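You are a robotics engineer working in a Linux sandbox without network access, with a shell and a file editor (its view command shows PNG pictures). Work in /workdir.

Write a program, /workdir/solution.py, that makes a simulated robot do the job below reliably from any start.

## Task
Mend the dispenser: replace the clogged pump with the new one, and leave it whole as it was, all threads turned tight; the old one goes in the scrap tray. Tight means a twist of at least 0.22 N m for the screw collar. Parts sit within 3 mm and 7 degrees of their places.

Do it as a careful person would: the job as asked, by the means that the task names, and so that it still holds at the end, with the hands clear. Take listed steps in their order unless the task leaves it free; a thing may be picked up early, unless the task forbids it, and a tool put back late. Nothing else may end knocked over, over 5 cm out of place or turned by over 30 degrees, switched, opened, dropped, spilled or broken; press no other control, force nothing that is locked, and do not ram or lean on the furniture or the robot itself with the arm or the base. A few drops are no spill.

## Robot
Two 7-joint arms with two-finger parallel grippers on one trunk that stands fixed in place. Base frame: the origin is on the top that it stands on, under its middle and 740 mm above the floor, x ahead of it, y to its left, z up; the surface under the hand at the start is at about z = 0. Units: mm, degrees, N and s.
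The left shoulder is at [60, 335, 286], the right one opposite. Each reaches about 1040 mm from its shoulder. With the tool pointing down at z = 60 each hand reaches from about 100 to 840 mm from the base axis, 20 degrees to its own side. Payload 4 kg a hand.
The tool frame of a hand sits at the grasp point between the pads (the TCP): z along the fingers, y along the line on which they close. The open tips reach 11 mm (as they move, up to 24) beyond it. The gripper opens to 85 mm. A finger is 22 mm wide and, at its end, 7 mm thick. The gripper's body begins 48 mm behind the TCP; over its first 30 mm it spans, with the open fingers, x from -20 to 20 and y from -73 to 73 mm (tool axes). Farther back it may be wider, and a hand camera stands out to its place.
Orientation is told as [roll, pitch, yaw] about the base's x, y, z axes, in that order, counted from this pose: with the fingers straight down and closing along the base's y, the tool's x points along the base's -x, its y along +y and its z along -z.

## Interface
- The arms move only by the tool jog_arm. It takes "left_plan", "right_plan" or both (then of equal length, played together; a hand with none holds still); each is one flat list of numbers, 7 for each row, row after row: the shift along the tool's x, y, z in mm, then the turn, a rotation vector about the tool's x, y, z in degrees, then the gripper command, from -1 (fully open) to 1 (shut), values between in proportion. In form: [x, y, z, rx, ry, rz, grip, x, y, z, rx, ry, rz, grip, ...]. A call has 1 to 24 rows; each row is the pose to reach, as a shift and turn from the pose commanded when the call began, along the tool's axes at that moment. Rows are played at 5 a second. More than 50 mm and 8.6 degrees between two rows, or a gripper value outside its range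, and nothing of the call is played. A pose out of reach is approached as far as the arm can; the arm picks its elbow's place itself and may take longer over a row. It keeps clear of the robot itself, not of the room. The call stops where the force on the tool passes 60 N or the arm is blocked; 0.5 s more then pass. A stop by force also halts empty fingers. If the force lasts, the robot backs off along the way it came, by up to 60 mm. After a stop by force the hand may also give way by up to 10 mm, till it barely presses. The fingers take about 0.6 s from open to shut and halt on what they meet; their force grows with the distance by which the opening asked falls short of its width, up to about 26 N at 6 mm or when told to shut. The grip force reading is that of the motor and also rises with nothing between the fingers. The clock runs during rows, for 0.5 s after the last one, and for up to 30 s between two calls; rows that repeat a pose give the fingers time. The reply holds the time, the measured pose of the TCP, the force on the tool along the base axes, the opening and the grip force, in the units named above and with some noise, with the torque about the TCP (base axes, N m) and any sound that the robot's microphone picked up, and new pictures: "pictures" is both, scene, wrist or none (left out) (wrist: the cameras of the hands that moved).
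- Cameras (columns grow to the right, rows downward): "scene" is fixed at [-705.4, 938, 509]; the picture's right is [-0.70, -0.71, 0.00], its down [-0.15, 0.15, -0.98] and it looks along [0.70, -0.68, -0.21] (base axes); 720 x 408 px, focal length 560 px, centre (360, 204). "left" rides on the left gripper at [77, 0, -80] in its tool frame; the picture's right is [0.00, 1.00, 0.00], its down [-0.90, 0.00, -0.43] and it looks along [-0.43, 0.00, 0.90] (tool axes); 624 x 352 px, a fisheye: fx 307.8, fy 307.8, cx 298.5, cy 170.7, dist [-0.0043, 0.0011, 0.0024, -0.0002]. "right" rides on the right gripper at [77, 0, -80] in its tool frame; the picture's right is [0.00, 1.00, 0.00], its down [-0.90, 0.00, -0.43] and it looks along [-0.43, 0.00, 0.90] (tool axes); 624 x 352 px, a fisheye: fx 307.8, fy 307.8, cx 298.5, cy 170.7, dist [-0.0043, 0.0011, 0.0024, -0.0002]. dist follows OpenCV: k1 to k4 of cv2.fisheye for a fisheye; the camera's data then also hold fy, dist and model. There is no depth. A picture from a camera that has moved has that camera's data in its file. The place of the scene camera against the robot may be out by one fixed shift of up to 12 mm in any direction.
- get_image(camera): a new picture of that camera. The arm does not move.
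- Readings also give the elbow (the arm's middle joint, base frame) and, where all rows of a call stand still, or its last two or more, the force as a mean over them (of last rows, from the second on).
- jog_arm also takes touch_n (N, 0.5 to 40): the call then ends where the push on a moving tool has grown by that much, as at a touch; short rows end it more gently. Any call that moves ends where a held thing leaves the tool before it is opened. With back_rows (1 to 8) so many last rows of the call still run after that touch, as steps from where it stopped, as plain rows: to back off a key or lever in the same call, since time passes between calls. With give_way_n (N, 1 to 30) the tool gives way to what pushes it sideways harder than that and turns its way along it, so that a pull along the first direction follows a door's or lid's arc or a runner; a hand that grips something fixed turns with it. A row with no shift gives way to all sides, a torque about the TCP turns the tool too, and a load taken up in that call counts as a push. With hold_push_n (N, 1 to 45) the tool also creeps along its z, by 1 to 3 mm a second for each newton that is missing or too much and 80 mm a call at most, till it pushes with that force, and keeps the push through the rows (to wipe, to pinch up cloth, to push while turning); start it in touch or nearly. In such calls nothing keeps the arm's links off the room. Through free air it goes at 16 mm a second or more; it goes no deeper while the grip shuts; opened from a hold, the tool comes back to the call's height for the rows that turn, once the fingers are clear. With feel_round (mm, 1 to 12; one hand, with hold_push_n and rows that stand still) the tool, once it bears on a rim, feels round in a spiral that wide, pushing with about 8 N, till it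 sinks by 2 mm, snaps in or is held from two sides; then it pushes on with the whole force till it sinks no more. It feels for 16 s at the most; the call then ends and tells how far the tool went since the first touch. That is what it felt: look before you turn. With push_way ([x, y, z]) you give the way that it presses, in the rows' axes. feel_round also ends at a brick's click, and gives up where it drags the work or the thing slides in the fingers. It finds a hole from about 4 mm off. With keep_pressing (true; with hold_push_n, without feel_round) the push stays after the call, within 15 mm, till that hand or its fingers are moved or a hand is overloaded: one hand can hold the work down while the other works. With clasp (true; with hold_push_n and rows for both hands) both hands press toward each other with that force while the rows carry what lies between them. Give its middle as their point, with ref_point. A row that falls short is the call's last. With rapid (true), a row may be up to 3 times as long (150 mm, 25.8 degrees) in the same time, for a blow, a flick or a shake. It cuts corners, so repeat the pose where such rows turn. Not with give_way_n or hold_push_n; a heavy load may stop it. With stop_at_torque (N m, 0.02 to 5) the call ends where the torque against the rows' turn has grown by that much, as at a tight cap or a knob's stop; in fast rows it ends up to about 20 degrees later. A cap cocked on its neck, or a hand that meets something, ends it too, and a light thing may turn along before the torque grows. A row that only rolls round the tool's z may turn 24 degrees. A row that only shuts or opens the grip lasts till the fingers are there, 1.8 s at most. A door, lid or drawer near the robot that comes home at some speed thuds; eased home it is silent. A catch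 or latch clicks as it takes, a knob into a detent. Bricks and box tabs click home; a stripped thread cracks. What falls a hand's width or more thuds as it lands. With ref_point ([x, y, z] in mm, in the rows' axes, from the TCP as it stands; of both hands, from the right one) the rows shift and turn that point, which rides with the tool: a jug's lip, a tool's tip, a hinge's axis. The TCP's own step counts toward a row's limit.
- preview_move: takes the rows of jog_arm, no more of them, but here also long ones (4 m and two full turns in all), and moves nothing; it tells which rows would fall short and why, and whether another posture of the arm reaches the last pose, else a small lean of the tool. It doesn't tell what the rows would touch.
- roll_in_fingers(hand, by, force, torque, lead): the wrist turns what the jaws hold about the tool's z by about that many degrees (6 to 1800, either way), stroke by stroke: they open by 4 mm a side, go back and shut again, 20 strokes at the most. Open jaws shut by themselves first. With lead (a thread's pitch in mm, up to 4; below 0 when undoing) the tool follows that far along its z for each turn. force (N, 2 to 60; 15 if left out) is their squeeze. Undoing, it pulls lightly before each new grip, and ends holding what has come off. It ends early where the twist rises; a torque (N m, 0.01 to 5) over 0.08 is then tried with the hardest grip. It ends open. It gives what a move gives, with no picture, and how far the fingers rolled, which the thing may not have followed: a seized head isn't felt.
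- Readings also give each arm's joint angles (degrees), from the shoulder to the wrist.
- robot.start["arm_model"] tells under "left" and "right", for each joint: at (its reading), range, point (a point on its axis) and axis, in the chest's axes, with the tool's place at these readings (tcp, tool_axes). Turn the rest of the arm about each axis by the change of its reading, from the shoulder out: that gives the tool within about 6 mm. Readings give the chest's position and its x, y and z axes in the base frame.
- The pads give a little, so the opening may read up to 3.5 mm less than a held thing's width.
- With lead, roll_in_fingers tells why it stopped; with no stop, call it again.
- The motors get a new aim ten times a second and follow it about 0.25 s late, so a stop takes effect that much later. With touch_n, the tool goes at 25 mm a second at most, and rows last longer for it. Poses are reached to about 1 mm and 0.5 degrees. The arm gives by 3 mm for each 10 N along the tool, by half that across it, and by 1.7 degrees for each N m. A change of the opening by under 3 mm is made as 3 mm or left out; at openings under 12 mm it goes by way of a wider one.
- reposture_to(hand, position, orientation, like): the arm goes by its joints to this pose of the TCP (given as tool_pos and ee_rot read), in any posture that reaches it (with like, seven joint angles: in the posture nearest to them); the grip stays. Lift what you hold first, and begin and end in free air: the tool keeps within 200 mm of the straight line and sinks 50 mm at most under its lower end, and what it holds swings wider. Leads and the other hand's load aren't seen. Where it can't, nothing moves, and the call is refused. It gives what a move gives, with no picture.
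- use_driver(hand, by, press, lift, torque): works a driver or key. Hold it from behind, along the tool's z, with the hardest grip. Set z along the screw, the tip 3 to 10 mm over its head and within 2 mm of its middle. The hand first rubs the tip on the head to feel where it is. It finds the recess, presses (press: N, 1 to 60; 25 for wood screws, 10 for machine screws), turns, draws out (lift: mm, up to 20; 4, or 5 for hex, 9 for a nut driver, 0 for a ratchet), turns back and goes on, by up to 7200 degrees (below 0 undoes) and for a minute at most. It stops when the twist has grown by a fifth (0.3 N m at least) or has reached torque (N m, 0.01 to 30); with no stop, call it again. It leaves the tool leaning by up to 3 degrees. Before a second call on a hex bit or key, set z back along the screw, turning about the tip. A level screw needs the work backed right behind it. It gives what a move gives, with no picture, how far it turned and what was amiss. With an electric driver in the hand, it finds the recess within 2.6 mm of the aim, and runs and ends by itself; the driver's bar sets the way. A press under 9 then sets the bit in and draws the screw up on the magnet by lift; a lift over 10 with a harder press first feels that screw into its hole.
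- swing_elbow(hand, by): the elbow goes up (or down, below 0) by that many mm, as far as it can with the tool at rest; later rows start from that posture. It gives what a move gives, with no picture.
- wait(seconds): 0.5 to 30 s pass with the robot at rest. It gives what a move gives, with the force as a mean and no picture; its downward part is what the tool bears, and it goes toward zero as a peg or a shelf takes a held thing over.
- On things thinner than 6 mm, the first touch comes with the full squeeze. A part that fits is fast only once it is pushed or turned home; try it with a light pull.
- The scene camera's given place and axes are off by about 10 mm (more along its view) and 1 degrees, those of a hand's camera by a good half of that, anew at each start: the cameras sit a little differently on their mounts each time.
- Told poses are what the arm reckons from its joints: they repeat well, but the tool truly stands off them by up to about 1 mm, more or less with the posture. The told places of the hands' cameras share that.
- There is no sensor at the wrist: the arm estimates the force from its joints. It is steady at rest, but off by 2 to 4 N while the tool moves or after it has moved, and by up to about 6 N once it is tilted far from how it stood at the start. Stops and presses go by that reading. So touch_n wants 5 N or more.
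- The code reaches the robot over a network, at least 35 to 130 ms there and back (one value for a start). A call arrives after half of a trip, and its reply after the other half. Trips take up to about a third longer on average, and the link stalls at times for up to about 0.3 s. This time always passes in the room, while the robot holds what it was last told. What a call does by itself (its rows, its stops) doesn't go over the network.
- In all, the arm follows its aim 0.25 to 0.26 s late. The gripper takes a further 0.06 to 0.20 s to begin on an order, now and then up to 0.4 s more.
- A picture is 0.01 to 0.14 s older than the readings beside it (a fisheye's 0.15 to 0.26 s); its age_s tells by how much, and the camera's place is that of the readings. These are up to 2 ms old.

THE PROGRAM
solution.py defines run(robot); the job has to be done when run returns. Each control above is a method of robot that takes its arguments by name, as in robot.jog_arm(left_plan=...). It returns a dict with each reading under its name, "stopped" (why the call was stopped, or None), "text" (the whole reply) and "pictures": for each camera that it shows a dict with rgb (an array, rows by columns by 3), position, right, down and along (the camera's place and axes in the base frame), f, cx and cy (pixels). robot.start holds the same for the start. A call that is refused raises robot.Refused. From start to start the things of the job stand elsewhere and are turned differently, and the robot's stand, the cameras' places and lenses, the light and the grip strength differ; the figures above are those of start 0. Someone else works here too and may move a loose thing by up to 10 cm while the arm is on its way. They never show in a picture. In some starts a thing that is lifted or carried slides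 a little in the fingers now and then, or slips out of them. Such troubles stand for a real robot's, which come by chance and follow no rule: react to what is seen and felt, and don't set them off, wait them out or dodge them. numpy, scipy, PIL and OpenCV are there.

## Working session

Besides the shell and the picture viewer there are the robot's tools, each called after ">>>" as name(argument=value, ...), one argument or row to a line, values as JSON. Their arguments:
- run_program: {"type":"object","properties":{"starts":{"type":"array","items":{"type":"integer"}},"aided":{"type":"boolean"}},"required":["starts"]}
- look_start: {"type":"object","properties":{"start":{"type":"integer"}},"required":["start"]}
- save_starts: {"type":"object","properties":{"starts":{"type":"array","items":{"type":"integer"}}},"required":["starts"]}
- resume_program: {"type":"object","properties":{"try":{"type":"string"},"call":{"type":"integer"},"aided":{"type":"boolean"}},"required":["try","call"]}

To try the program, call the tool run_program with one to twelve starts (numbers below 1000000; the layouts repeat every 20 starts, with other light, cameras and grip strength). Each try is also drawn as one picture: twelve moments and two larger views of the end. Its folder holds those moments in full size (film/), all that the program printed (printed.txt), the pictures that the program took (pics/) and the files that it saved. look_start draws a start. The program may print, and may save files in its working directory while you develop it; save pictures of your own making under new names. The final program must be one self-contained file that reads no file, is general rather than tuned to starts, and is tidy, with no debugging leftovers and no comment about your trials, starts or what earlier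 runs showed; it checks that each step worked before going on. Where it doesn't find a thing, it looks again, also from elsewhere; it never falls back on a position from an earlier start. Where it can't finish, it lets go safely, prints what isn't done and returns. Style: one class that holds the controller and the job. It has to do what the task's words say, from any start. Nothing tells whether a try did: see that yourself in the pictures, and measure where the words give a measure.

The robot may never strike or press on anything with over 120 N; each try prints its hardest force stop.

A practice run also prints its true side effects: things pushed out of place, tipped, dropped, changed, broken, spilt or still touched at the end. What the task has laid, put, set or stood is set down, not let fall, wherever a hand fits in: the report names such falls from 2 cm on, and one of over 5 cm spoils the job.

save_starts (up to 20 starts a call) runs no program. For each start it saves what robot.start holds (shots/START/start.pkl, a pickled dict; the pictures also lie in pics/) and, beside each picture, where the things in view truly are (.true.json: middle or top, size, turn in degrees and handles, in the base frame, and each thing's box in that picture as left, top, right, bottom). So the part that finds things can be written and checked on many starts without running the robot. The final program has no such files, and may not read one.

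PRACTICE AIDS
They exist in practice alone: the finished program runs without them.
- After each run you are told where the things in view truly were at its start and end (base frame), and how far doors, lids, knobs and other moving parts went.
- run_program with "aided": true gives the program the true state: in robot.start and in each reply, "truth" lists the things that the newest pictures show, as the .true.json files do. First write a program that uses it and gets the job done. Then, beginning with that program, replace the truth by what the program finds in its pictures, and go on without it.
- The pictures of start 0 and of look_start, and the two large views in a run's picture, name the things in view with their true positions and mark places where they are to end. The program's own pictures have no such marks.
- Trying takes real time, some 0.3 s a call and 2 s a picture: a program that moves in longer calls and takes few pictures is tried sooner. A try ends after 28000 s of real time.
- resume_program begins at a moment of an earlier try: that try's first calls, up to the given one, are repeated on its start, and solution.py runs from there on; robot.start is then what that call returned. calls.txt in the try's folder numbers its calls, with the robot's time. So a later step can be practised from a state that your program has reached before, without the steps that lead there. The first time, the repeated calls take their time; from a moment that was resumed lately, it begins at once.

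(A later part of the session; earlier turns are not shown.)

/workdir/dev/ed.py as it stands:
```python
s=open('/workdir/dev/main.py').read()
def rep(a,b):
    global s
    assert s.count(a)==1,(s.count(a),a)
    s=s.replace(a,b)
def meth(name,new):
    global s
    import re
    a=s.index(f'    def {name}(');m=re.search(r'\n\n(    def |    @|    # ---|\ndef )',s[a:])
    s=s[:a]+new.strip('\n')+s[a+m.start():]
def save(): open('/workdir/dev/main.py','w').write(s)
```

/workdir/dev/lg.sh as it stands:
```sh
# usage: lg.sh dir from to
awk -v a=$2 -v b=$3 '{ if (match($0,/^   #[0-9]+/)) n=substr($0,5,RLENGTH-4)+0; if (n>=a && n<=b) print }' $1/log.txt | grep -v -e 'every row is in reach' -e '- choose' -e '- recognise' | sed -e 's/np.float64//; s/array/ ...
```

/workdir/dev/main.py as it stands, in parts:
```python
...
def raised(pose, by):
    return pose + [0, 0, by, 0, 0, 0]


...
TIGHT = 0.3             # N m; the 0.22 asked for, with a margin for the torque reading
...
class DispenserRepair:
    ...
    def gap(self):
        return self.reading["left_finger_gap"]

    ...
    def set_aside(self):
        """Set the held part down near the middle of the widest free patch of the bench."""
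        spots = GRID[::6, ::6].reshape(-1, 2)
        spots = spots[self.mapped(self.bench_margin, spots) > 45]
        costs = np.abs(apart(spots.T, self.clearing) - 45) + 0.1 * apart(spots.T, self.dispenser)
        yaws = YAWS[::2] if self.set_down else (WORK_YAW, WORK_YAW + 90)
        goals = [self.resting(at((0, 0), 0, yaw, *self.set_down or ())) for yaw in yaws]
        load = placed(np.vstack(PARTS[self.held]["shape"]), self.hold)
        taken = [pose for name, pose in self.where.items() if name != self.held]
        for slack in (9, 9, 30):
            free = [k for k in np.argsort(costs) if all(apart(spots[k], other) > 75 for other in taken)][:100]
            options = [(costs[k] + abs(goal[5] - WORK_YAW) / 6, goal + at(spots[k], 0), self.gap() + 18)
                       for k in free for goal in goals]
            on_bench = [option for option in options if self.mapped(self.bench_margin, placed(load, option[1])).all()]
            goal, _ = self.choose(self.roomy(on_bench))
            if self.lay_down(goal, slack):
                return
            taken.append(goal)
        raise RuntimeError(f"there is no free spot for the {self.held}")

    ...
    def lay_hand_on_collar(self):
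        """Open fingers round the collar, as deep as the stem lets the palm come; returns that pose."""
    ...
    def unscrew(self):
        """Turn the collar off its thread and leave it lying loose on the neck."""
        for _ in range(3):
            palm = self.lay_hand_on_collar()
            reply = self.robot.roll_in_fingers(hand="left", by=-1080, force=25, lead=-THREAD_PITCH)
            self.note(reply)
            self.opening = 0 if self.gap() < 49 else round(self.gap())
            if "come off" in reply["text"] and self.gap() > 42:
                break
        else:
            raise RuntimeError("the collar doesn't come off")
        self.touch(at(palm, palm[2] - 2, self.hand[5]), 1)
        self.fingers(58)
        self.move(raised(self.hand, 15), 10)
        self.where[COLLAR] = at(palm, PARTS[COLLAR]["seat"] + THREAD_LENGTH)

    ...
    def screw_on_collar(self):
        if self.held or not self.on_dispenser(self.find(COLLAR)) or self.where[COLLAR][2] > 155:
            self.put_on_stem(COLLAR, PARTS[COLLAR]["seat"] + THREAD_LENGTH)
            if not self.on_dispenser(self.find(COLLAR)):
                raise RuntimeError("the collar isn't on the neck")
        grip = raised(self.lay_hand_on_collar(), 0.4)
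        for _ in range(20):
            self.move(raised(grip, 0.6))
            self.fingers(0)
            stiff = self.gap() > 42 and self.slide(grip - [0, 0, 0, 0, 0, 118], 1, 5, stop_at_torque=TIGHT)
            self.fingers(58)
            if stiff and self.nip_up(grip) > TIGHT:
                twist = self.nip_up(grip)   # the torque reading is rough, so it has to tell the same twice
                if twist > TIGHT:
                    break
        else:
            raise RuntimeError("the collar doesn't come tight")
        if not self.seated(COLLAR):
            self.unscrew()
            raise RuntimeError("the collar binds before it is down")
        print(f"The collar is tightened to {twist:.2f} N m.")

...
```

```bash
cd /workdir && grep touch_n runs/040_start97/log.txt | grep "force on the" | sed -E "s/.*'touch_n': ([0-9]+)\} \[([0-9]+)[^,]*, ([0-9]+)[^,]*, ([0-9.]+)\].*/\1N:\2,\3,z\4/" | tr '\n' ' '; echo; grep -o "stroke sleeve', \[[^]]*\], [-0-9.]*, [-0-9.]*" runs/039_start97/log.txt | uniq | head -5
python3 - <<'E'
exec(open('dev/ed.py').read())
rep("for slack in (9, 9, 30):","for slack in (14, 14, 30):      # a part that has slid in the fingers bears early")
save()
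E
sed -n '/def lay_down/,/def set_aside/p' dev/main.py; sh dev/lg.sh runs/039_start97 450 475 170 | grep -v fit_part | sed 's/ q \[[^]]*\]//' | head -30; grep -o "pump head', \[[^]]*\], [-0-9.]*, [-0-9.]*" runs/039_start97/log.txt | uniq | tail -4
```

```text
5N:296,164,z37.7 5N:296,164,z38.0 5N:359,284,z37.7 5N:360,285,z37.8 5N:373,150,z37.6 5N:373,149,z37.8 5N:296,163,z37.7 5N:297,164,z37.5 5N:359,284,z37.4 5N:360,285,z37.5 5N:373,149,z37.6 7N:296,163,z37.6 7N:296,163,z37.3 7N:360,285,z37.4 7N:359,285,z37.2 
stroke sleeve', [154.0, 105.0, 173.0], -90.0, 0
stroke sleeve', [360.0, 285.0, 10.0], -13.0, 0
stroke sleeve', [155.0, 105.0, 173.0], -44.0, 0
stroke sleeve', [155.0, 105.0, 173.0], -43.0, 0
    def lay_down(self, goal, slack):
        """Lower the held part until it bears and let go; False if it bore more than slack too high."""
        self.travel(raised(goal, RUN_UP))
        if not self.bears(raised(goal, 8), 4) and not self.bears(raised(goal, -slack - 9)):
            return False
        if self.hand[2] > goal[2] + slack:
            return False
        self.release()
        return True

    def set_aside(self):
 #451 pic v046
 - reach_round ['pump head',([332.4,278. ,34. ,0. ,0. ,189.8])] -> True
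 #452 751.0 [331.6,277.3,34.2] [0.0,0.2,-170.4] F [-0.1,0.3,0.5] Tz 0.05 gap 31.7 31.6 
 - close_on ['pump head',32,4.5] -> True hold [ -0.3 -0.5 -34.5 0.1 -0.6 0.3]
 #453 752.1 [331.1,276.6,70.8] [0.0,0.2,-170.4] F [-0.5,1.7,-0.5] Tz -0.14 gap 31.7 31.5 
 #454 754.3 [330.8,277.7,269.8] [0.0,0.1,-170.4] F [0.2,0.0,-0.4] Tz -0.02 gap 31.7 31.4 
 #455 756.9 [153.2,104.9,269.4] [-0.1,0.0,179.6] F [-1.2,1.5,-1.5] Tz 0.08 gap 31.7 32.0 
 #456 757.9 [154.6,106.0,262.4] [-0.2,0.0,179.7] F [-1.1,1.4,0.9] Tz -0.13 gap 31.7 32.0 
 #457 758.7 [154.3,105.8,262.7] [-0.1,0.0,179.6] F [-1.2,1.4,1.0] Tz -0.16 gap 31.7 32.0 
 #458 759.5 [154.3,105.8,262.7] [-0.1,0.0,179.6] F [-1.2,1.3,1.0] Tz -0.16 gap 31.7 31.6 
 #459 762.5 {'touch_n': 5} [153.0,105.3,247.8] [0.2,0.0,179.6] F [-3.0,2.6,1.1] Tz -0.08 gap 31.7 32.2 
 #460 765.4 {'touch_n': 7} [152.9,105.6,236.3] [0.3,0.1,179.6] F [-2.7,1.6,1.4] Tz 0.21 gap 31.7 32.0 row 11 TOUCH
 #461 766.8 [152.9,105.6,236.2] [0.3,0.1,179.6] F [-2.1,1.2,1.1] Tz 0.21 gap 49.9 0.1 
 #462 768.2 [153.3,105.5,286.6] [0.4,0.1,179.6] F [-1.1,0.8,-0.6] Tz -0.16 gap 49.9 0.1 
 #463 769.5 [153.3,105.5,286.3] [0.4,0.1,179.6] F [-1.1,0.8,-0.5] Tz -0.15 gap 60.1 0.1 
 #465 771.9 [153.6,104.9,269.4] [0.0,0.0,-129.7] F [-1.9,0.9,2.0] Tz 0.17 gap 60.1 0.1 
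 #467 pic v047
 #469 776.4 [153.2,106.3,271.5] [-0.1,-0.4,150.0] F [-0.4,0.8,-0.3] Tz -0.06 gap 60.1 0.1 
 #471 pic v048
 - find ['pump head'] -> [ 153.4 105.4 203. 0.3 0.9 -172.8]
 - seated ['pump head'] -> False
!! refit the pump head doesn't sit as it did
 #472 779.2 [153.5,106.2,439.5] [0.2,0.1,150.2] F [-2.6,0.9,0.4] Tz -0.2 gap 60.1 0.0 
 #473 782.9 repos {'position': [280,230,440],'orientation': [0,0,180],'like': [0,0,-20,95,0,85,-20]} [280.1,229.4,440.3] [0.0,0.1,-179.9] F [-0.9,0.7,-0.7] Tz 0.09 gap 60
== refit ['pump head'] call 473 t 782.9
 #475 785.4 [152.4,105.9,270.2] [0.0,0.2,-130.1] F [-0.5,0.5,0.0] Tz 0.13 gap 60.1 0.1 
pump head', [307.0, 273.0, 16.0], -73.0, 0
pump head', [306.0, 273.0, 16.0], -80.0, 0
pump head', [127.0, 102.0, 218.0], -83.0, 3
pump head', [128.0, 106.0, 218.0], -92.0, 1
```

```bash
cd /workdir && grep -n "bears\|for slack" dev/main.py | cut -c1-150; awk 'length>120' dev/main.py | wc -l; cp dev/main.py dev/main_v30.py && cp dev/main.py solution.py && python3 -m py_compile solution.py
```

```text
219:    def bears(self, goal, step=1.3, force=5):
904:        if self.bears(goal, 5, 6) and not self.has_reached(goal, 4):
939:        """Lower the held part until it bears and let go; False if it bore more than slack too high."""
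941:        if not self.bears(raised(goal, 8), 4) and not self.bears(raised(goal, -slack - 9)):
957:        for slack in (14, 14, 30):      # a part that has slid in the fingers bears early
969:        """Lower the held pump into a hole until its flange bears, and let go."""
986:            if not self.bears(raised(aside, 85), 4):
995:        if self.hand[2] > goal[2] + 40:     # one that has slid in the fingers bears early
0
```

>>> run_program(
  starts=[104,105,106,107,108,109,110,111,112,113,114,115],
)

```text
start 104: the program ran to its end; ended at 663 s after 409 calls; force stops 0; side effects: none; picture: runs/041_start104/film.png
truly, at the start (base frame, mm): new pump middle [194.0, 305.0, 116.0], turned -90.0 degrees; stroke sleeve middle [154.0, 105.0, 173.0], turned -90.0 degrees; pump head middle [127.0, 105.0, 218.0], turned -90.0 degrees; screw collar middle [154.0, 105.0, 146.0], turned -90.0 degrees; clogged pump middle [154.0, 105.0, 123.0], turned -90.0 degrees; scrap tray top [134.0, -195.0, 4.0], turned -90.0 degrees; leaflet middle [393.0, -165.0, 133.0], turned -90.0 degrees
truly, at the end (base frame, mm): new pump middle [155.0, 106.0, 122.0], turned -169.0 degrees; stroke sleeve middle [155.0, 106.0, 173.0], turned -60.0 degrees; pump head middle [128.0, 106.0, 218.0], turned -90.0 degrees; screw collar middle [154.0, 105.0, 146.0], turned -29.0 degrees; clogged pump middle [134.0, -195.0, 18.0], turned 86.0 degrees; scrap tray top [134.0, -195.0, 4.0], turned -90.0 degrees; leaflet middle [393.0, -165.0, 133.0], turned -90.0 degrees; slow hardener can middle [154.0, 105.0, 79.0], turned -91.0 degrees
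The collar is tightened to 0.60 N m.
The dispenser is mended.

start 105: the program ran to its end; ended at 624 s after 368 calls; force stops 0; side effects: none; picture: runs/041_start105/film.png
truly, at the start (base frame, mm): new pump middle [194.0, 305.0, 116.0], turned -90.0 degrees; stroke sleeve middle [154.0, 105.0, 173.0], turned -90.0 degrees; pump head middle [127.0, 105.0, 218.0], turned -90.0 degrees; screw collar middle [154.0, 105.0, 146.0], turned -90.0 degrees; clogged pump middle [154.0, 105.0, 123.0], turned -90.0 degrees; scrap tray top [134.0, -195.0, 4.0], turned -90.0 degrees; leaflet middle [393.0, -165.0, 133.0], turned -90.0 degrees
truly, at the end (base frame, mm): new pump middle [154.0, 105.0, 122.0], turned -139.0 degrees; stroke sleeve middle [155.0, 105.0, 173.0], turned -61.0 degrees; pump head middle [128.0, 105.0, 218.0], turned -90.0 degrees; screw collar middle [154.0, 105.0, 146.0], turned -25.0 degrees; clogged pump middle [134.0, -197.0, 18.0], turned 85.0 degrees; scrap tray top [134.0, -195.0, 4.0], turned -90.0 degrees; leaflet middle [393.0, -165.0, 133.0], turned -90.0 degrees; slow hardener can middle [154.0, 105.0, 79.0], turned -91.0 degrees
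The collar is tightened to 0.51 N m.
The dispenser is mended.

start 106: the program ran to its end; ended at 728 s after 458 calls; force stops 0; side effects: none; picture: runs/041_start106/film.png
truly, at the start (base frame, mm): new pump middle [194.0, 305.0, 116.0], turned -90.0 degrees; stroke sleeve middle [154.0, 105.0, 173.0], turned -90.0 degrees; pump head middle [127.0, 105.0, 218.0], turned -90.0 degrees; screw collar middle [154.0, 105.0, 146.0], turned -90.0 degrees; clogged pump middle [154.0, 105.0, 123.0], turned -90.0 degrees; scrap tray top [134.0, -195.0, 4.0], turned -90.0 degrees; leaflet middle [393.0, -165.0, 133.0], turned -90.0 degrees
truly, at the end (base frame, mm): new pump middle [154.0, 106.0, 122.0], turned 175.0 degrees; stroke sleeve middle [154.0, 106.0, 173.0], turned -53.0 degrees; pump head middle [127.0, 106.0, 218.0], turned -90.0 degrees; screw collar middle [154.0, 105.0, 146.0], turned -26.0 degrees; clogged pump middle [140.0, -193.0, 18.0], turned 86.0 degrees; scrap tray top [134.0, -195.0, 4.0], turned -90.0 degrees; leaflet middle [393.0, -165.0, 133.0], turned -90.0 degrees; slow hardener can middle [154.0, 105.0, 79.0], turned -91.0 degrees
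Trying again: the stroke sleeve slipped out of the fingers.
The collar is tightened to 0.82 N m.
Trying again: the pump head doesn't sit as it did.
The dispenser is mended.

start 107: the program ran to its end; ended at 654 s after 387 calls; force stops 0; side effects: none; picture: runs/041_start107/film.png
truly, at the start (base frame, mm): new pump middle [194.0, 305.0, 116.0], turned -90.0 degrees; stroke sleeve middle [154.0, 105.0, 173.0], turned -90.0 degrees; pump head middle [127.0, 105.0, 218.0], turned -90.0 degrees; screw collar middle [154.0, 105.0, 146.0], turned -90.0 degrees; clogged pump middle [154.0, 105.0, 123.0], turned -90.0 degrees; scrap tray top [134.0, -195.0, 4.0], turned -90.0 degrees; leaflet middle [393.0, -165.0, 133.0], turned -90.0 degrees
truly, at the end (base frame, mm): new pump middle [154.0, 104.0, 122.0], turned -171.0 degrees; stroke sleeve middle [154.0, 104.0, 173.0], turned -90.0 degrees; pump head middle [127.0, 104.0, 218.0], turned -90.0 degrees; screw collar middle [154.0, 105.0, 146.0], turned 2.0 degrees; clogged pump middle [138.0, -197.0, 18.0], turned 86.0 degrees; scrap tray top [134.0, -195.0, 4.0], turned -90.0 degrees; leaflet middle [393.0, -165.0, 133.0], turned -90.0 degrees; slow hardener can middle [154.0, 105.0, 79.0], turned -91.0 degrees
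The collar is tightened to 0.65 N m.
The dispenser is mended.

start 108: the program ran to its end; ended at 681 s after 428 calls; force stops 0; side effects: none; picture: runs/041_start108/film.png
truly, at the start (base frame, mm): new pump middle [194.0, 305.0, 116.0], turned -90.0 degrees; stroke sleeve middle [154.0, 105.0, 173.0], turned -90.0 degrees; pump head middle [127.0, 105.0, 218.0], turned -90.0 degrees; screw collar middle [154.0, 105.0, 146.0], turned -90.0 degrees; clogged pump middle [154.0, 105.0, 123.0], turned -90.0 degrees; scrap tray top [134.0, -195.0, 4.0], turned -90.0 degrees; leaflet middle [393.0, -165.0, 133.0], turned -90.0 degrees
truly, at the end (base frame, mm): new pump middle [153.0, 105.0, 122.0], turned 169.0 degrees; stroke sleeve middle [154.0, 105.0, 173.0], turned 76.0 degrees; pump head middle [126.0, 104.0, 218.0], turned -89.0 degrees; screw collar middle [154.0, 105.0, 146.0], turned -23.0 degrees; clogged pump middle [137.0, -196.0, 18.0], turned 86.0 degrees; scrap tray top [134.0, -195.0, 4.0], turned -90.0 degrees; leaflet middle [393.0, -165.0, 133.0], turned -90.0 degrees; slow hardener can middle [154.0, 105.0, 79.0], turned -91.0 degrees
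The collar is tightened to 0.68 N m.
Trying again: the stroke sleeve slipped out of the fingers.
Trying again: the pump head doesn't sit as it did.
The dispenser is mended.

start 109: the program ran to its end; ended at 673 s after 399 calls; force stops 0; side effects: none; picture: runs/041_start109/film.png
truly, at the start (base frame, mm): new pump middle [194.0, 305.0, 116.0], turned -90.0 degrees; stroke sleeve middle [154.0, 105.0, 173.0], turned -90.0 degrees; pump head middle [127.0, 105.0, 218.0], turned -90.0 degrees; screw collar middle [154.0, 105.0, 146.0], turned -90.0 degrees; clogged pump middle [154.0, 105.0, 123.0], turned -90.0 degrees; scrap tray top [134.0, -195.0, 4.0], turned -90.0 degrees; leaflet middle [393.0, -165.0, 133.0], turned -90.0 degrees
truly, at the end (base frame, mm): new pump middle [155.0, 105.0, 122.0], turned -153.0 degrees; stroke sleeve middle [155.0, 106.0, 173.0], turned -60.0 degrees; pump head middle [128.0, 105.0, 218.0], turned -90.0 degrees; screw collar middle [154.0, 105.0, 146.0], turned -25.0 degrees; clogged pump middle [135.0, -195.0, 18.0], turned 86.0 degrees; scrap tray top [134.0, -195.0, 4.0], turned -90.0 degrees; leaflet middle [393.0, -165.0, 133.0], turned -90.0 degrees; slow hardener can middle [154.0, 105.0, 79.0], turned -91.0 degrees
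The collar is tightened to 0.66 N m.
The dispenser is mended.

start 110: the program ran to its end; ended at 724 s after 450 calls; force stops 0; side effects: none; picture: runs/041_start110/film.png
truly, at the start (base frame, mm): new pump middle [194.0, 305.0, 116.0], turned -90.0 degrees; stroke sleeve middle [154.0, 105.0, 173.0], turned -90.0 degrees; pump head middle [127.0, 105.0, 218.0], turned -90.0 degrees; screw collar middle [154.0, 105.0, 146.0], turned -90.0 degrees; clogged pump middle [154.0, 105.0, 123.0], turned -90.0 degrees; scrap tray top [134.0, -195.0, 4.0], turned -90.0 degrees; leaflet middle [393.0, -165.0, 133.0], turned -90.0 degrees
truly, at the end (base frame, mm): new pump middle [154.0, 105.0, 122.0], turned -103.0 degrees; stroke sleeve middle [154.0, 104.0, 173.0], turned -60.0 degrees; pump head middle [127.0, 105.0, 218.0], turned -90.0 degrees; screw collar middle [154.0, 105.0, 146.0], turned -76.0 degrees; clogged pump middle [137.0, -198.0, 18.0], turned 86.0 degrees; scrap tray top [134.0, -195.0, 4.0], turned -90.0 degrees; leaflet middle [393.0, -165.0, 133.0], turned -90.0 degrees; slow hardener can middle [154.0, 105.0, 79.0], turned -91.0 degrees
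Trying again: the collar doesn't come tight.
The collar is tightened to 0.69 N m.
The dispenser is mended.

start 111: the program ran to its end; ended at 618 s after 372 calls; force stops 0; side effects: none; picture: runs/041_start111/film.png
truly, at the start (base frame, mm): new pump middle [194.0, 305.0, 116.0], turned -90.0 degrees; stroke sleeve middle [154.0, 105.0, 173.0], turned -90.0 degrees; pump head middle [127.0, 105.0, 218.0], turned -90.0 degrees; screw collar middle [154.0, 105.0, 146.0], turned -90.0 degrees; clogged pump middle [154.0, 105.0, 123.0], turned -90.0 degrees; scrap tray top [134.0, -195.0, 4.0], turned -90.0 degrees; leaflet middle [393.0, -165.0, 133.0], turned -90.0 degrees
truly, at the end (base frame, mm): new pump middle [154.0, 105.0, 122.0], turned 163.0 degrees; stroke sleeve middle [154.0, 104.0, 173.0], turned -79.0 degrees; pump head middle [127.0, 105.0, 218.0], turned -90.0 degrees; screw collar middle [154.0, 105.0, 146.0], turned -113.0 degrees; clogged pump middle [131.0, -195.0, 18.0], turned 86.0 degrees; scrap tray top [134.0, -195.0, 4.0], turned -90.0 degrees; leaflet middle [393.0, -165.0, 133.0], turned -90.0 degrees; slow hardener can middle [154.0, 105.0, 79.0], turned -91.0 degrees
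The collar is tightened to 0.46 N m.
The dispenser is mended.

start 112: the program ran to its end; ended at 611 s after 368 calls; force stops 0; side effects: none; picture: runs/041_start112/film.png
truly, at the start (base frame, mm): new pump middle [194.0, 305.0, 116.0], turned -90.0 degrees; stroke sleeve middle [154.0, 105.0, 173.0], turned -90.0 degrees; pump head middle [127.0, 105.0, 218.0], turned -90.0 degrees; screw collar middle [154.0, 105.0, 146.0], turned -90.0 degrees; clogged pump middle [154.0, 105.0, 123.0], turned -90.0 degrees; scrap tray top [134.0, -195.0, 4.0], turned -90.0 degrees; leaflet middle [393.0, -165.0, 133.0], turned -90.0 degrees
truly, at the end (base frame, mm): new pump middle [155.0, 104.0, 122.0], turned 151.0 degrees; stroke sleeve middle [156.0, 104.0, 173.0], turned -90.0 degrees; pump head middle [128.0, 104.0, 218.0], turned -90.0 degrees; screw collar middle [155.0, 105.0, 146.0], turned -23.0 degrees; clogged pump middle [136.0, -196.0, 18.0], turned 85.0 degrees; scrap tray top [134.0, -195.0, 4.0], turned -90.0 degrees; leaflet middle [393.0, -165.0, 133.0], turned -90.0 degrees; slow hardener can middle [155.0, 105.0, 79.0], turned -90.0 degrees
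The collar is tightened to 0.47 N m.
The dispenser is mended.

start 113: the program ran to its end; ended at 620 s after 376 calls; force stops 0; side effects: none; picture: runs/041_start113/film.png
truly, at the start (base frame, mm): new pump middle [194.0, 305.0, 116.0], turned -90.0 degrees; stroke sleeve middle [154.0, 105.0, 173.0], turned -90.0 degrees; pump head middle [127.0, 105.0, 218.0], turned -90.0 degrees; screw collar middle [154.0, 105.0, 146.0], turned -90.0 degrees; clogged pump middle [154.0, 105.0, 123.0], turned -90.0 degrees; scrap tray top [134.0, -195.0, 4.0], turned -90.0 degrees; leaflet middle [393.0, -165.0, 133.0], turned -90.0 degrees
truly, at the end (base frame, mm): new pump middle [155.0, 106.0, 122.0], turned -139.0 degrees; stroke sleeve middle [155.0, 106.0, 173.0], turned -60.0 degrees; pump head middle [128.0, 106.0, 218.0], turned -90.0 degrees; screw collar middle [154.0, 105.0, 146.0], turned -26.0 degrees; clogged pump middle [141.0, -194.0, 18.0], turned 86.0 degrees; scrap tray top [134.0, -195.0, 4.0], turned -90.0 degrees; leaflet middle [393.0, -165.0, 133.0], turned -90.0 degrees; slow hardener can middle [154.0, 105.0, 79.0], turned -91.0 degrees
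The collar is tightened to 0.72 N m.
The dispenser is mended.

start 114: the program ran to its end; ended at 663 s after 404 calls; force stops 0; side effects: none; picture: runs/041_start114/film.png
truly, at the start (base frame, mm): new pump middle [194.0, 305.0, 116.0], turned -90.0 degrees; stroke sleeve middle [154.0, 105.0, 173.0], turned -90.0 degrees; pump head middle [127.0, 105.0, 218.0], turned -90.0 degrees; screw collar middle [154.0, 105.0, 146.0], turned -90.0 degrees; clogged pump middle [154.0, 105.0, 123.0], turned -90.0 degrees; scrap tray top [134.0, -195.0, 4.0], turned -90.0 degrees; leaflet middle [393.0, -165.0, 133.0], turned -90.0 degrees
truly, at the end (base frame, mm): new pump middle [154.0, 104.0, 122.0], turned -143.0 degrees; stroke sleeve middle [154.0, 104.0, 173.0], turned -74.0 degrees; pump head middle [127.0, 104.0, 218.0], turned -90.0 degrees; screw collar middle [154.0, 105.0, 146.0], turned 6.0 degrees; clogged pump middle [132.0, -197.0, 18.0], turned 86.0 degrees; scrap tray top [134.0, -195.0, 4.0], turned -90.0 degrees; leaflet middle [393.0, -165.0, 133.0], turned -90.0 degrees; slow hardener can middle [154.0, 105.0, 79.0], turned -91.0 degrees
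The collar is tightened to 0.60 N m.
The dispenser is mended.

start 115: the program ran to its end; ended at 629 s after 395 calls; force stops 0; side effects: none; picture: runs/041_start115/film.png
truly, at the start (base frame, mm): new pump middle [194.0, 305.0, 116.0], turned -90.0 degrees; stroke sleeve middle [154.0, 105.0, 173.0], turned -90.0 degrees; pump head middle [127.0, 105.0, 218.0], turned -90.0 degrees; screw collar middle [154.0, 105.0, 146.0], turned -90.0 degrees; clogged pump middle [154.0, 105.0, 123.0], turned -90.0 degrees; scrap tray top [134.0, -195.0, 4.0], turned -90.0 degrees; leaflet middle [393.0, -165.0, 133.0], turned -90.0 degrees; slow hardener can middle [154.0, 105.0, 79.0], turned -90.0 degrees
truly, at the end (base frame, mm): new pump middle [155.0, 105.0, 122.0], turned -133.0 degrees; stroke sleeve middle [155.0, 106.0, 173.0], turned -60.0 degrees; pump head middle [128.0, 105.0, 218.0], turned -90.0 degrees; screw collar middle [154.0, 105.0, 146.0], turned -26.0 degrees; clogged pump middle [137.0, -195.0, 18.0], turned 86.0 degrees; scrap tray top [134.0, -195.0, 4.0], turned -90.0 degrees; leaflet middle [393.0, -165.0, 133.0], turned -90.0 degrees; slow hardener can middle [154.0, 105.0, 79.0], turned -91.0 degrees
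The collar is tightened to 0.92 N m.
The dispenser is mended.
```

View /workdir/runs/041_start110/film.png

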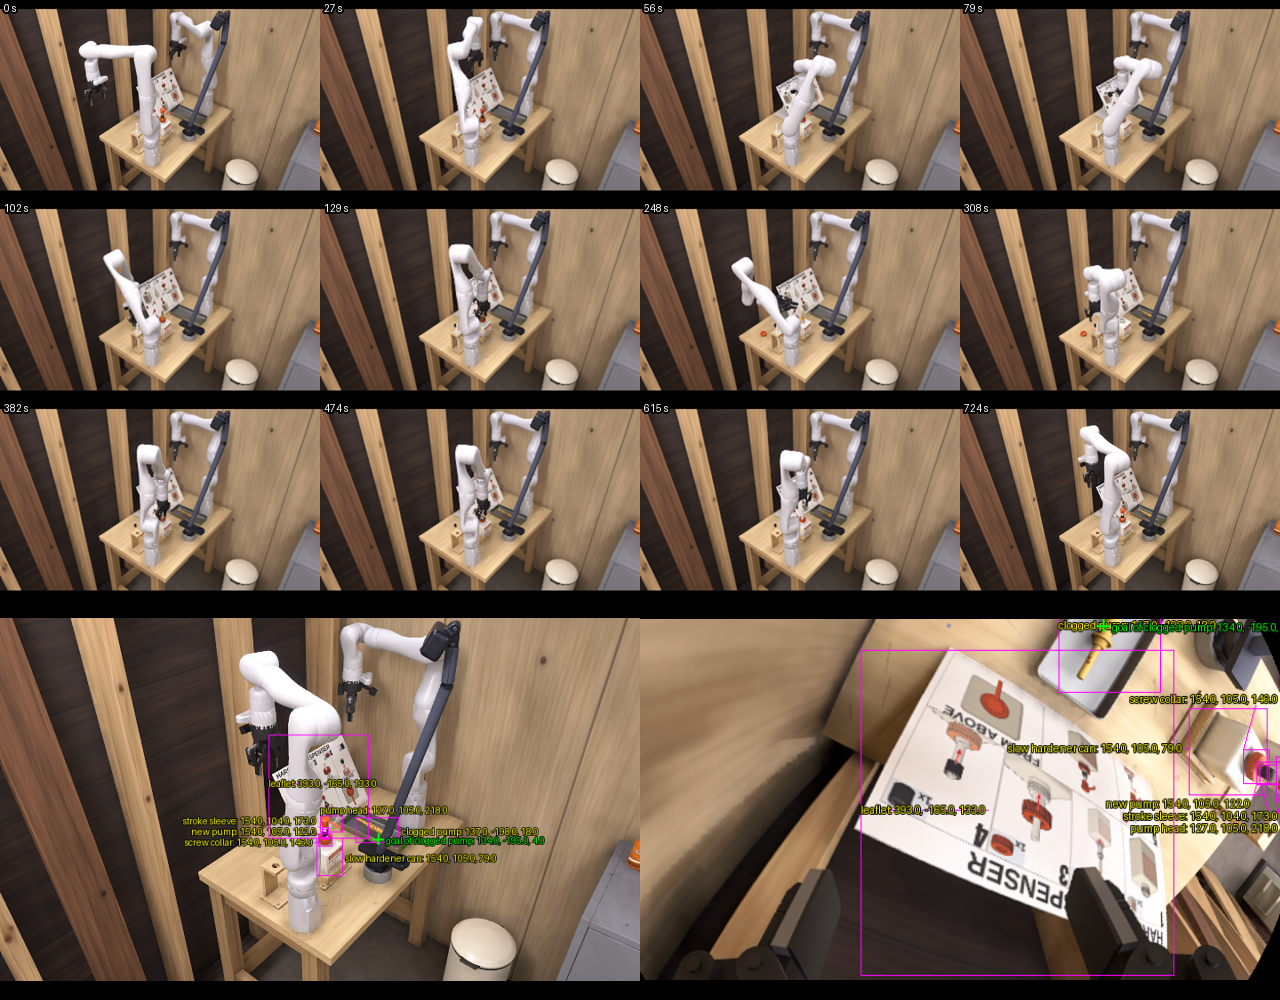

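```bash
cd /workdir; awk '{t=$2-p;p=$2; if($1>=205&&$1<=345) printf "%s:%s%.1f ",$1,substr($4,1,1),t}' runs/041_start110/calls.txt; echo; ls runs/041_start110/pics | grep png | tail -24 | tr '\n' ' '
```

```text
205:j1.9 206:j2.0 207:j1.6 208:j1.0 209:j0.8 210:j0.8 211:j3.0 212:j4.5 213:j2.3 214:j1.4 215:j1.4 216:p0.2 217:j2.2 218:w1.1 219:g0.1 220:p0.1 221:j3.0 222:w1.1 223:g0.1 224:j1.4 225:j1.6 226:j0.8 227:j0.8 228:j4.7 229:j0.8 230:j1.9 231:j5.4 232:j1.2 233:j4.0 234:j1.7 235:j6.2 236:j1.1 237:j4.1 238:j1.9 239:j5.3 240:j1.4 241:j4.0 242:j1.9 243:j5.6 244:j1.2 245:j4.0 246:j1.4 247:j5.4 248:j1.2 249:j4.0 250:j1.7 251:j1.8 252:j0.8 253:j1.9 254:j2.3 255:j0.7 256:j1.8 257:j1.8 258:j0.8 259:j1.8 260:j1.8 261:j0.9 262:j1.8 263:j1.9 264:j0.8 265:j1.7 266:j1.4 267:j1.8 268:j1.0 269:j1.7 270:j0.8 271:j0.8 272:j0.8 273:j0.8 274:j0.8 275:j0.8 276:j0.8 277:j0.7 278:j0.8 279:j0.8 280:j0.8 281:j0.8 282:j0.8 283:j0.8 284:j1.2 285:j1.2 286:j1.9 287:j1.9 288:j0.7 289:j1.9 290:j1.9 291:j0.8 292:j1.7 293:j1.8 294:j0.8 295:j1.6 296:j1.8 297:j0.8 298:j1.6 299:j1.8 300:j0.8 301:j1.6 302:j1.8 303:j0.8 304:j1.6 305:j1.8 306:j0.8 307:j1.8 308:j1.9 309:j0.7 310:j1.8 311:j2.0 312:j0.8 313:j1.9 314:r2.9 315:j0.9 316:p0.2 317:j2.3 318:w1.1 319:g0.1 320:p0.1 321:j3.1 322:w1.0 323:g0.1 324:j1.1 325:j1.5 326:j0.8 327:j0.8 328:j5.2 329:j0.8 330:j1.4 331:j5.6 332:j1.2 333:j4.0 334:j1.9 335:j0.8 336:j0.8 337:j1.3 338:j0.8 339:j1.3 340:j1.0 341:j0.8 342:j0.8 343:j0.8 344:j0.8 345:j1.1 
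219_left.png 224_left.png 228_left.png 235_left.png 253_left.png 257_left.png 360_left.png 364_left.png 393_left.png 397_left.png 401_left.png 405_left.png 411_left.png 415_left.png 421_left.png 443_left.png 447_left.png 451_left.png 455_left.png 460_left.png 465_left.png 471_left.png 489_left.png 494_left.png 
```

```bash
cd /workdir && python3 - <<'E'
exec(open('dev/ed.py').read())
rep("""        grip = raised(self.lay_hand_on_collar(), 0.4)
""","""        palm = self.lay_hand_on_collar()
        grip = raised(palm, 0.4)
""")
rep("""stop_at_torque=TIGHT)
""","""stop_at_torque=TIGHT)
            if self.gap() <= 42:    # the fingertips have slid over the collar's top edge
                grip[2] = max(grip[2] - 0.5, palm[2] - 1.5)
""")
save()
E
sed -n '/def screw_on_collar/,/def refit/p' dev/main.py; awk 'length>120' dev/main.py | wc -l; cp dev/main.py dev/main_v31.py && cp dev/main.py solution.py && python3 -m py_compile solution.py
```

```text
    def screw_on_collar(self):
        if self.held or not self.on_dispenser(self.find(COLLAR)) or self.where[COLLAR][2] > 155:
            self.put_on_stem(COLLAR, PARTS[COLLAR]["seat"] + THREAD_LENGTH)
            if not self.on_dispenser(self.find(COLLAR)):
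                raise RuntimeError("the collar isn't on the neck")
        palm = self.lay_hand_on_collar()
        grip = raised(palm, 0.4)
        for _ in range(20):
            self.move(raised(grip, 0.6))
            self.fingers(0)
            stiff = self.gap() > 42 and self.slide(grip - [0, 0, 0, 0, 0, 118], 1, 5, stop_at_torque=TIGHT)
            if self.gap() <= 42:    # the fingertips have slid over the collar's top edge
                grip[2] = max(grip[2] - 0.5, palm[2] - 1.5)
            self.fingers(58)
            if stiff and self.nip_up(grip) > TIGHT:
                twist = self.nip_up(grip)   # the torque reading is rough, so it has to tell the same twice
                if twist > TIGHT:
                    break
        else:
            raise RuntimeError("the collar doesn't come tight")
        if not self.seated(COLLAR):
            self.unscrew()
            raise RuntimeError("the collar binds before it is down")
        print(f"The collar is tightened to {twist:.2f} N m.")

    def refit(self, name):
0
```

>>> run_program(
  starts=[116,117,118,119,120,121,122,123,124,125,126,127],
)

```text
start 116: the program ran to its end; ended at 600 s after 362 calls; force stops 0; side effects: none; picture: runs/042_start116/film.png
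truly, at the start (base frame, mm): new pump middle [194.0, 305.0, 116.0], turned -90.0 degrees; stroke sleeve middle [154.0, 105.0, 173.0], turned -90.0 degrees; pump head middle [127.0, 105.0, 218.0], turned -90.0 degrees; screw collar middle [154.0, 105.0, 146.0], turned -90.0 degrees; clogged pump middle [154.0, 105.0, 123.0], turned -90.0 degrees; scrap tray top [134.0, -195.0, 4.0], turned -90.0 degrees; leaflet middle [393.0, -165.0, 133.0], turned -90.0 degrees
truly, at the end (base frame, mm): new pump middle [154.0, 104.0, 122.0], turned 174.0 degrees; stroke sleeve middle [154.0, 104.0, 173.0], turned -86.0 degrees; pump head middle [127.0, 104.0, 218.0], turned -90.0 degrees; screw collar middle [154.0, 105.0, 146.0], turned -75.0 degrees; clogged pump middle [135.0, -195.0, 18.0], turned 86.0 degrees; scrap tray top [134.0, -195.0, 4.0], turned -90.0 degrees; leaflet middle [393.0, -165.0, 133.0], turned -90.0 degrees; slow hardener can middle [154.0, 105.0, 79.0], turned -91.0 degrees
The collar is tightened to 0.61 N m.
The dispenser is mended.

start 117: the program ran to its end; ended at 632 s after 365 calls; force stops 0; side effects: none; picture: runs/042_start117/film.png
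truly, at the start (base frame, mm): new pump middle [194.0, 305.0, 116.0], turned -90.0 degrees; stroke sleeve middle [154.0, 105.0, 173.0], turned -90.0 degrees; pump head middle [127.0, 105.0, 218.0], turned -90.0 degrees; screw collar middle [154.0, 105.0, 146.0], turned -90.0 degrees; clogged pump middle [154.0, 105.0, 123.0], turned -90.0 degrees; scrap tray top [134.0, -195.0, 4.0], turned -90.0 degrees; leaflet middle [393.0, -165.0, 133.0], turned -90.0 degrees
truly, at the end (base frame, mm): new pump middle [155.0, 105.0, 122.0], turned -167.0 degrees; stroke sleeve middle [155.0, 105.0, 173.0], turned -60.0 degrees; pump head middle [128.0, 105.0, 218.0], turned -90.0 degrees; screw collar middle [155.0, 105.0, 146.0], turned -75.0 degrees; clogged pump middle [139.0, -200.0, 18.0], turned 86.0 degrees; scrap tray top [134.0, -195.0, 4.0], turned -90.0 degrees; leaflet middle [393.0, -165.0, 133.0], turned -90.0 degrees; slow hardener can middle [155.0, 105.0, 79.0], turned -90.0 degrees
The collar is tightened to 0.72 N m.
The dispenser is mended.

start 118: the program ran to its end; ended at 636 s after 387 calls; force stops 0; side effects: none; picture: runs/042_start118/film.png
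truly, at the start (base frame, mm): new pump middle [194.0, 305.0, 116.0], turned -90.0 degrees; stroke sleeve middle [154.0, 105.0, 173.0], turned -90.0 degrees; pump head middle [127.0, 105.0, 218.0], turned -90.0 degrees; screw collar middle [154.0, 105.0, 146.0], turned -90.0 degrees; clogged pump middle [154.0, 105.0, 123.0], turned -90.0 degrees; scrap tray top [134.0, -195.0, 4.0], turned -90.0 degrees; leaflet middle [393.0, -165.0, 133.0], turned -90.0 degrees
truly, at the end (base frame, mm): new pump middle [154.0, 105.0, 122.0], turned 180.0 degrees; stroke sleeve middle [154.0, 105.0, 173.0], turned -60.0 degrees; pump head middle [127.0, 105.0, 218.0], turned -90.0 degrees; screw collar middle [154.0, 105.0, 146.0], turned -24.0 degrees; clogged pump middle [135.0, -194.0, 18.0], turned 86.0 degrees; scrap tray top [134.0, -195.0, 4.0], turned -90.0 degrees; leaflet middle [393.0, -165.0, 133.0], turned -90.0 degrees; slow hardener can middle [154.0, 105.0, 79.0], turned -90.0 degrees
The collar is tightened to 0.49 N m.
The dispenser is mended.

start 119: the program ran to its end; ended at 673 s after 414 calls; force stops 0; side effects: none; picture: runs/042_start119/film.png
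truly, at the start (base frame, mm): new pump middle [194.0, 305.0, 116.0], turned -90.0 degrees; stroke sleeve middle [154.0, 105.0, 173.0], turned -90.0 degrees; pump head middle [127.0, 105.0, 218.0], turned -90.0 degrees; screw collar middle [154.0, 105.0, 146.0], turned -90.0 degrees; clogged pump middle [154.0, 105.0, 123.0], turned -90.0 degrees; scrap tray top [134.0, -195.0, 4.0], turned -90.0 degrees; leaflet middle [393.0, -165.0, 133.0], turned -90.0 degrees
truly, at the end (base frame, mm): new pump middle [154.0, 106.0, 122.0], turned -167.0 degrees; stroke sleeve middle [154.0, 106.0, 173.0], turned -45.0 degrees; pump head middle [127.0, 106.0, 218.0], turned -90.0 degrees; screw collar middle [154.0, 105.0, 146.0], turned -29.0 degrees; clogged pump middle [136.0, -198.0, 18.0], turned 86.0 degrees; scrap tray top [134.0, -195.0, 4.0], turned -90.0 degrees; leaflet middle [393.0, -165.0, 133.0], turned -90.0 degrees; slow hardener can middle [154.0, 105.0, 79.0], turned -91.0 degrees
Trying again: the new pump slipped out of the fingers.
The collar is tightened to 0.64 N m.
The dispenser is mended.

start 120: the program ran to its end; ended at 634 s after 363 calls; force stops 0; side effects: none; picture: runs/042_start120/film.png
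truly, at the start (base frame, mm): new pump middle [194.0, 305.0, 116.0], turned -90.0 degrees; stroke sleeve middle [154.0, 105.0, 173.0], turned -90.0 degrees; pump head middle [127.0, 105.0, 218.0], turned -90.0 degrees; screw collar middle [154.0, 105.0, 146.0], turned -90.0 degrees; clogged pump middle [154.0, 105.0, 123.0], turned -90.0 degrees; scrap tray top [134.0, -195.0, 4.0], turned -90.0 degrees; leaflet middle [382.0, -186.0, 133.0], turned -90.0 degrees
truly, at the end (base frame, mm): new pump middle [155.0, 104.0, 122.0], turned 112.0 degrees; stroke sleeve middle [155.0, 104.0, 173.0], turned -44.0 degrees; pump head middle [128.0, 104.0, 218.0], turned -90.0 degrees; screw collar middle [154.0, 105.0, 146.0], turned -73.0 degrees; clogged pump middle [133.0, -197.0, 18.0], turned 86.0 degrees; scrap tray top [134.0, -195.0, 4.0], turned -90.0 degrees; leaflet middle [382.0, -186.0, 133.0], turned -90.0 degrees; slow hardener can middle [154.0, 105.0, 79.0], turned -91.0 degrees
The collar is tightened to 0.62 N m.
The dispenser is mended.

start 121: the program ran to its end; ended at 648 s after 401 calls; force stops 0; side effects: none; picture: runs/042_start121/film.png
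truly, at the start (base frame, mm): new pump middle [194.0, 305.0, 116.0], turned -90.0 degrees; stroke sleeve middle [154.0, 105.0, 173.0], turned -90.0 degrees; pump head middle [127.0, 105.0, 218.0], turned -90.0 degrees; screw collar middle [154.0, 105.0, 146.0], turned -90.0 degrees; clogged pump middle [154.0, 105.0, 123.0], turned -90.0 degrees; scrap tray top [134.0, -195.0, 4.0], turned -90.0 degrees; leaflet middle [387.0, -141.0, 133.0], turned -89.0 degrees
truly, at the end (base frame, mm): new pump middle [154.0, 104.0, 122.0], turned -176.0 degrees; stroke sleeve middle [154.0, 104.0, 173.0], turned -60.0 degrees; pump head middle [127.0, 104.0, 218.0], turned -90.0 degrees; screw collar middle [154.0, 105.0, 146.0], turned -100.0 degrees; clogged pump middle [137.0, -202.0, 18.0], turned 86.0 degrees; scrap tray top [134.0, -195.0, 4.0], turned -90.0 degrees; leaflet middle [387.0, -141.0, 133.0], turned -89.0 degrees; slow hardener can middle [154.0, 105.0, 79.0], turned -91.0 degrees
The collar is tightened to 0.42 N m.
The dispenser is mended.

start 122: the program ran to its end; ended at 663 s after 396 calls; force stops 0; side effects: none; picture: runs/042_start122/film.png
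truly, at the start (base frame, mm): new pump middle [194.0, 305.0, 116.0], turned -90.0 degrees; stroke sleeve middle [154.0, 105.0, 173.0], turned -90.0 degrees; pump head middle [127.0, 105.0, 218.0], turned -90.0 degrees; screw collar middle [154.0, 105.0, 146.0], turned -90.0 degrees; clogged pump middle [154.0, 105.0, 123.0], turned -90.0 degrees; scrap tray top [134.0, -195.0, 4.0], turned -90.0 degrees; leaflet middle [388.0, -188.0, 133.0], turned -89.0 degrees
truly, at the end (base frame, mm): new pump middle [155.0, 106.0, 122.0], turned -88.0 degrees; stroke sleeve middle [155.0, 106.0, 173.0], turned -59.0 degrees; pump head middle [128.0, 106.0, 218.0], turned -90.0 degrees; screw collar middle [154.0, 105.0, 146.0], turned -64.0 degrees; clogged pump middle [132.0, -196.0, 18.0], turned 86.0 degrees; scrap tray top [134.0, -195.0, 4.0], turned -90.0 degrees; leaflet middle [388.0, -188.0, 133.0], turned -89.0 degrees; slow hardener can middle [154.0, 105.0, 79.0], turned -91.0 degrees
The collar is tightened to 0.70 N m.
The dispenser is mended.

start 123: the program ran to its end; ended at 662 s after 412 calls; force stops 0; side effects: none; picture: runs/042_start123/film.png
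truly, at the start (base frame, mm): new pump middle [194.0, 305.0, 116.0], turned -90.0 degrees; stroke sleeve middle [154.0, 105.0, 173.0], turned -90.0 degrees; pump head middle [127.0, 105.0, 218.0], turned -90.0 degrees; screw collar middle [154.0, 105.0, 146.0], turned -90.0 degrees; clogged pump middle [154.0, 105.0, 123.0], turned -90.0 degrees; scrap tray top [134.0, -195.0, 4.0], turned -90.0 degrees; leaflet middle [385.0, -182.0, 133.0], turned -89.0 degrees
truly, at the end (base frame, mm): new pump middle [154.0, 104.0, 122.0], turned 44.0 degrees; stroke sleeve middle [155.0, 104.0, 173.0], turned -48.0 degrees; pump head middle [127.0, 104.0, 218.0], turned -90.0 degrees; screw collar middle [154.0, 105.0, 146.0], turned -87.0 degrees; clogged pump middle [133.0, -196.0, 18.0], turned 86.0 degrees; scrap tray top [134.0, -195.0, 4.0], turned -90.0 degrees; leaflet middle [385.0, -182.0, 133.0], turned -89.0 degrees; slow hardener can middle [154.0, 105.0, 79.0], turned -91.0 degrees
The collar is tightened to 0.60 N m.
Trying again: the pump head doesn't sit as it did.
The dispenser is mended.

start 124: the program ran to its end; ended at 639 s after 392 calls; force stops 0; side effects: none; picture: runs/042_start124/film.png
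truly, at the start (base frame, mm): new pump middle [194.0, 305.0, 116.0], turned -90.0 degrees; stroke sleeve middle [154.0, 105.0, 173.0], turned -90.0 degrees; pump head middle [127.0, 105.0, 218.0], turned -90.0 degrees; screw collar middle [154.0, 105.0, 146.0], turned -90.0 degrees; clogged pump middle [154.0, 105.0, 123.0], turned -90.0 degrees; scrap tray top [134.0, -195.0, 4.0], turned -90.0 degrees; leaflet middle [393.0, -165.0, 133.0], turned -90.0 degrees; slow hardener can middle [154.0, 105.0, 79.0], turned -90.0 degrees
truly, at the end (base frame, mm): new pump middle [154.0, 105.0, 122.0], turned -112.0 degrees; stroke sleeve middle [154.0, 104.0, 173.0], turned -90.0 degrees; pump head middle [127.0, 104.0, 218.0], turned -90.0 degrees; screw collar middle [154.0, 105.0, 146.0], turned -75.0 degrees; clogged pump middle [133.0, -196.0, 18.0], turned 85.0 degrees; scrap tray top [134.0, -195.0, 4.0], turned -90.0 degrees; leaflet middle [393.0, -165.0, 133.0], turned -90.0 degrees; slow hardener can middle [154.0, 105.0, 79.0], turned -91.0 degrees
The collar is tightened to 0.91 N m.
Trying again: the pump head doesn't sit as it did.
The dispenser is mended.

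start 125: the program ran to its end; ended at 615 s after 371 calls; force stops 0; side effects: none; picture: runs/042_start125/film.png
truly, at the start (base frame, mm): new pump middle [194.0, 305.0, 116.0], turned -90.0 degrees; stroke sleeve middle [154.0, 105.0, 173.0], turned -90.0 degrees; pump head middle [127.0, 105.0, 218.0], turned -90.0 degrees; screw collar middle [154.0, 105.0, 146.0], turned -90.0 degrees; clogged pump middle [154.0, 105.0, 123.0], turned -90.0 degrees; scrap tray top [134.0, -195.0, 4.0], turned -90.0 degrees; leaflet middle [393.0, -165.0, 133.0], turned -90.0 degrees
truly, at the end (base frame, mm): new pump middle [155.0, 106.0, 122.0], turned -153.0 degrees; stroke sleeve middle [155.0, 106.0, 173.0], turned -60.0 degrees; pump head middle [128.0, 106.0, 218.0], turned -89.0 degrees; screw collar middle [154.0, 106.0, 146.0], turned -24.0 degrees; clogged pump middle [135.0, -194.0, 18.0], turned 86.0 degrees; scrap tray top [134.0, -195.0, 4.0], turned -90.0 degrees; leaflet middle [393.0, -165.0, 133.0], turned -90.0 degrees; slow hardener can middle [154.0, 106.0, 79.0], turned -90.0 degrees
The collar is tightened to 0.60 N m.
The dispenser is mended.

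start 126: the program ran to its end; ended at 681 s after 422 calls; force stops 0; side effects: none; picture: runs/042_start126/film.png
truly, at the start (base frame, mm): new pump middle [194.0, 305.0, 116.0], turned -90.0 degrees; stroke sleeve middle [154.0, 105.0, 173.0], turned -90.0 degrees; pump head middle [127.0, 105.0, 218.0], turned -90.0 degrees; screw collar middle [154.0, 105.0, 146.0], turned -90.0 degrees; clogged pump middle [154.0, 105.0, 123.0], turned -90.0 degrees; scrap tray top [134.0, -195.0, 4.0], turned -90.0 degrees; leaflet middle [393.0, -165.0, 133.0], turned -90.0 degrees
truly, at the end (base frame, mm): new pump middle [154.0, 106.0, 122.0], turned -169.0 degrees; stroke sleeve middle [155.0, 106.0, 173.0], turned -16.0 degrees; pump head middle [128.0, 106.0, 218.0], turned -91.0 degrees; screw collar middle [154.0, 105.0, 146.0], turned -27.0 degrees; clogged pump middle [138.0, -196.0, 18.0], turned 86.0 degrees; scrap tray top [134.0, -195.0, 4.0], turned -90.0 degrees; leaflet middle [393.0, -165.0, 133.0], turned -90.0 degrees; slow hardener can middle [154.0, 105.0, 79.0], turned -91.0 degrees
The collar is tightened to 0.43 N m.
Trying again: the stroke sleeve slipped out of the fingers.
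The dispenser is mended.

start 127: the program ran to its end; ended at 611 s after 371 calls; force stops 0; side effects: none; picture: runs/042_start127/film.png
truly, at the start (base frame, mm): new pump middle [194.0, 305.0, 116.0], turned -90.0 degrees; stroke sleeve middle [154.0, 105.0, 173.0], turned -90.0 degrees; pump head middle [127.0, 105.0, 218.0], turned -90.0 degrees; screw collar middle [154.0, 105.0, 146.0], turned -90.0 degrees; clogged pump middle [154.0, 105.0, 123.0], turned -90.0 degrees; scrap tray top [134.0, -195.0, 4.0], turned -90.0 degrees; leaflet middle [393.0, -165.0, 133.0], turned -90.0 degrees
truly, at the end (base frame, mm): new pump middle [154.0, 105.0, 122.0], turned -112.0 degrees; stroke sleeve middle [154.0, 106.0, 173.0], turned -60.0 degrees; pump head middle [127.0, 105.0, 218.0], turned -90.0 degrees; screw collar middle [154.0, 106.0, 146.0], turned -24.0 degrees; clogged pump middle [137.0, -194.0, 18.0], turned 86.0 degrees; scrap tray top [134.0, -195.0, 4.0], turned -90.0 degrees; leaflet middle [393.0, -165.0, 133.0], turned -90.0 degrees; slow hardener can middle [154.0, 106.0, 79.0], turned -90.0 degrees
The collar is tightened to 0.64 N m.
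The dispenser is mended.
```

```bash
cd /workdir; cmp solution.py runs/042_start127/solution.py && echo same; grep -c "^class " solution.py; grep -n "open(\|truth\|pickle\|imread\|imwrite\|trial\|start [0-9]" solution.py; grep -n "print(" solution.py | cut -c1-130
```

```text
same
1
1154:        print(f"The collar is tightened to {twist:.2f} N m.")
1178:                print(f"Trying again: {trouble}.")
1206:            print("The dispenser is mended.")
1208:            print(f"Stopped: {trouble}. Not done: {'; '.join(step[0] for step in steps)}.")
1213:                print(f"While clearing the hand: {trouble}.")
```

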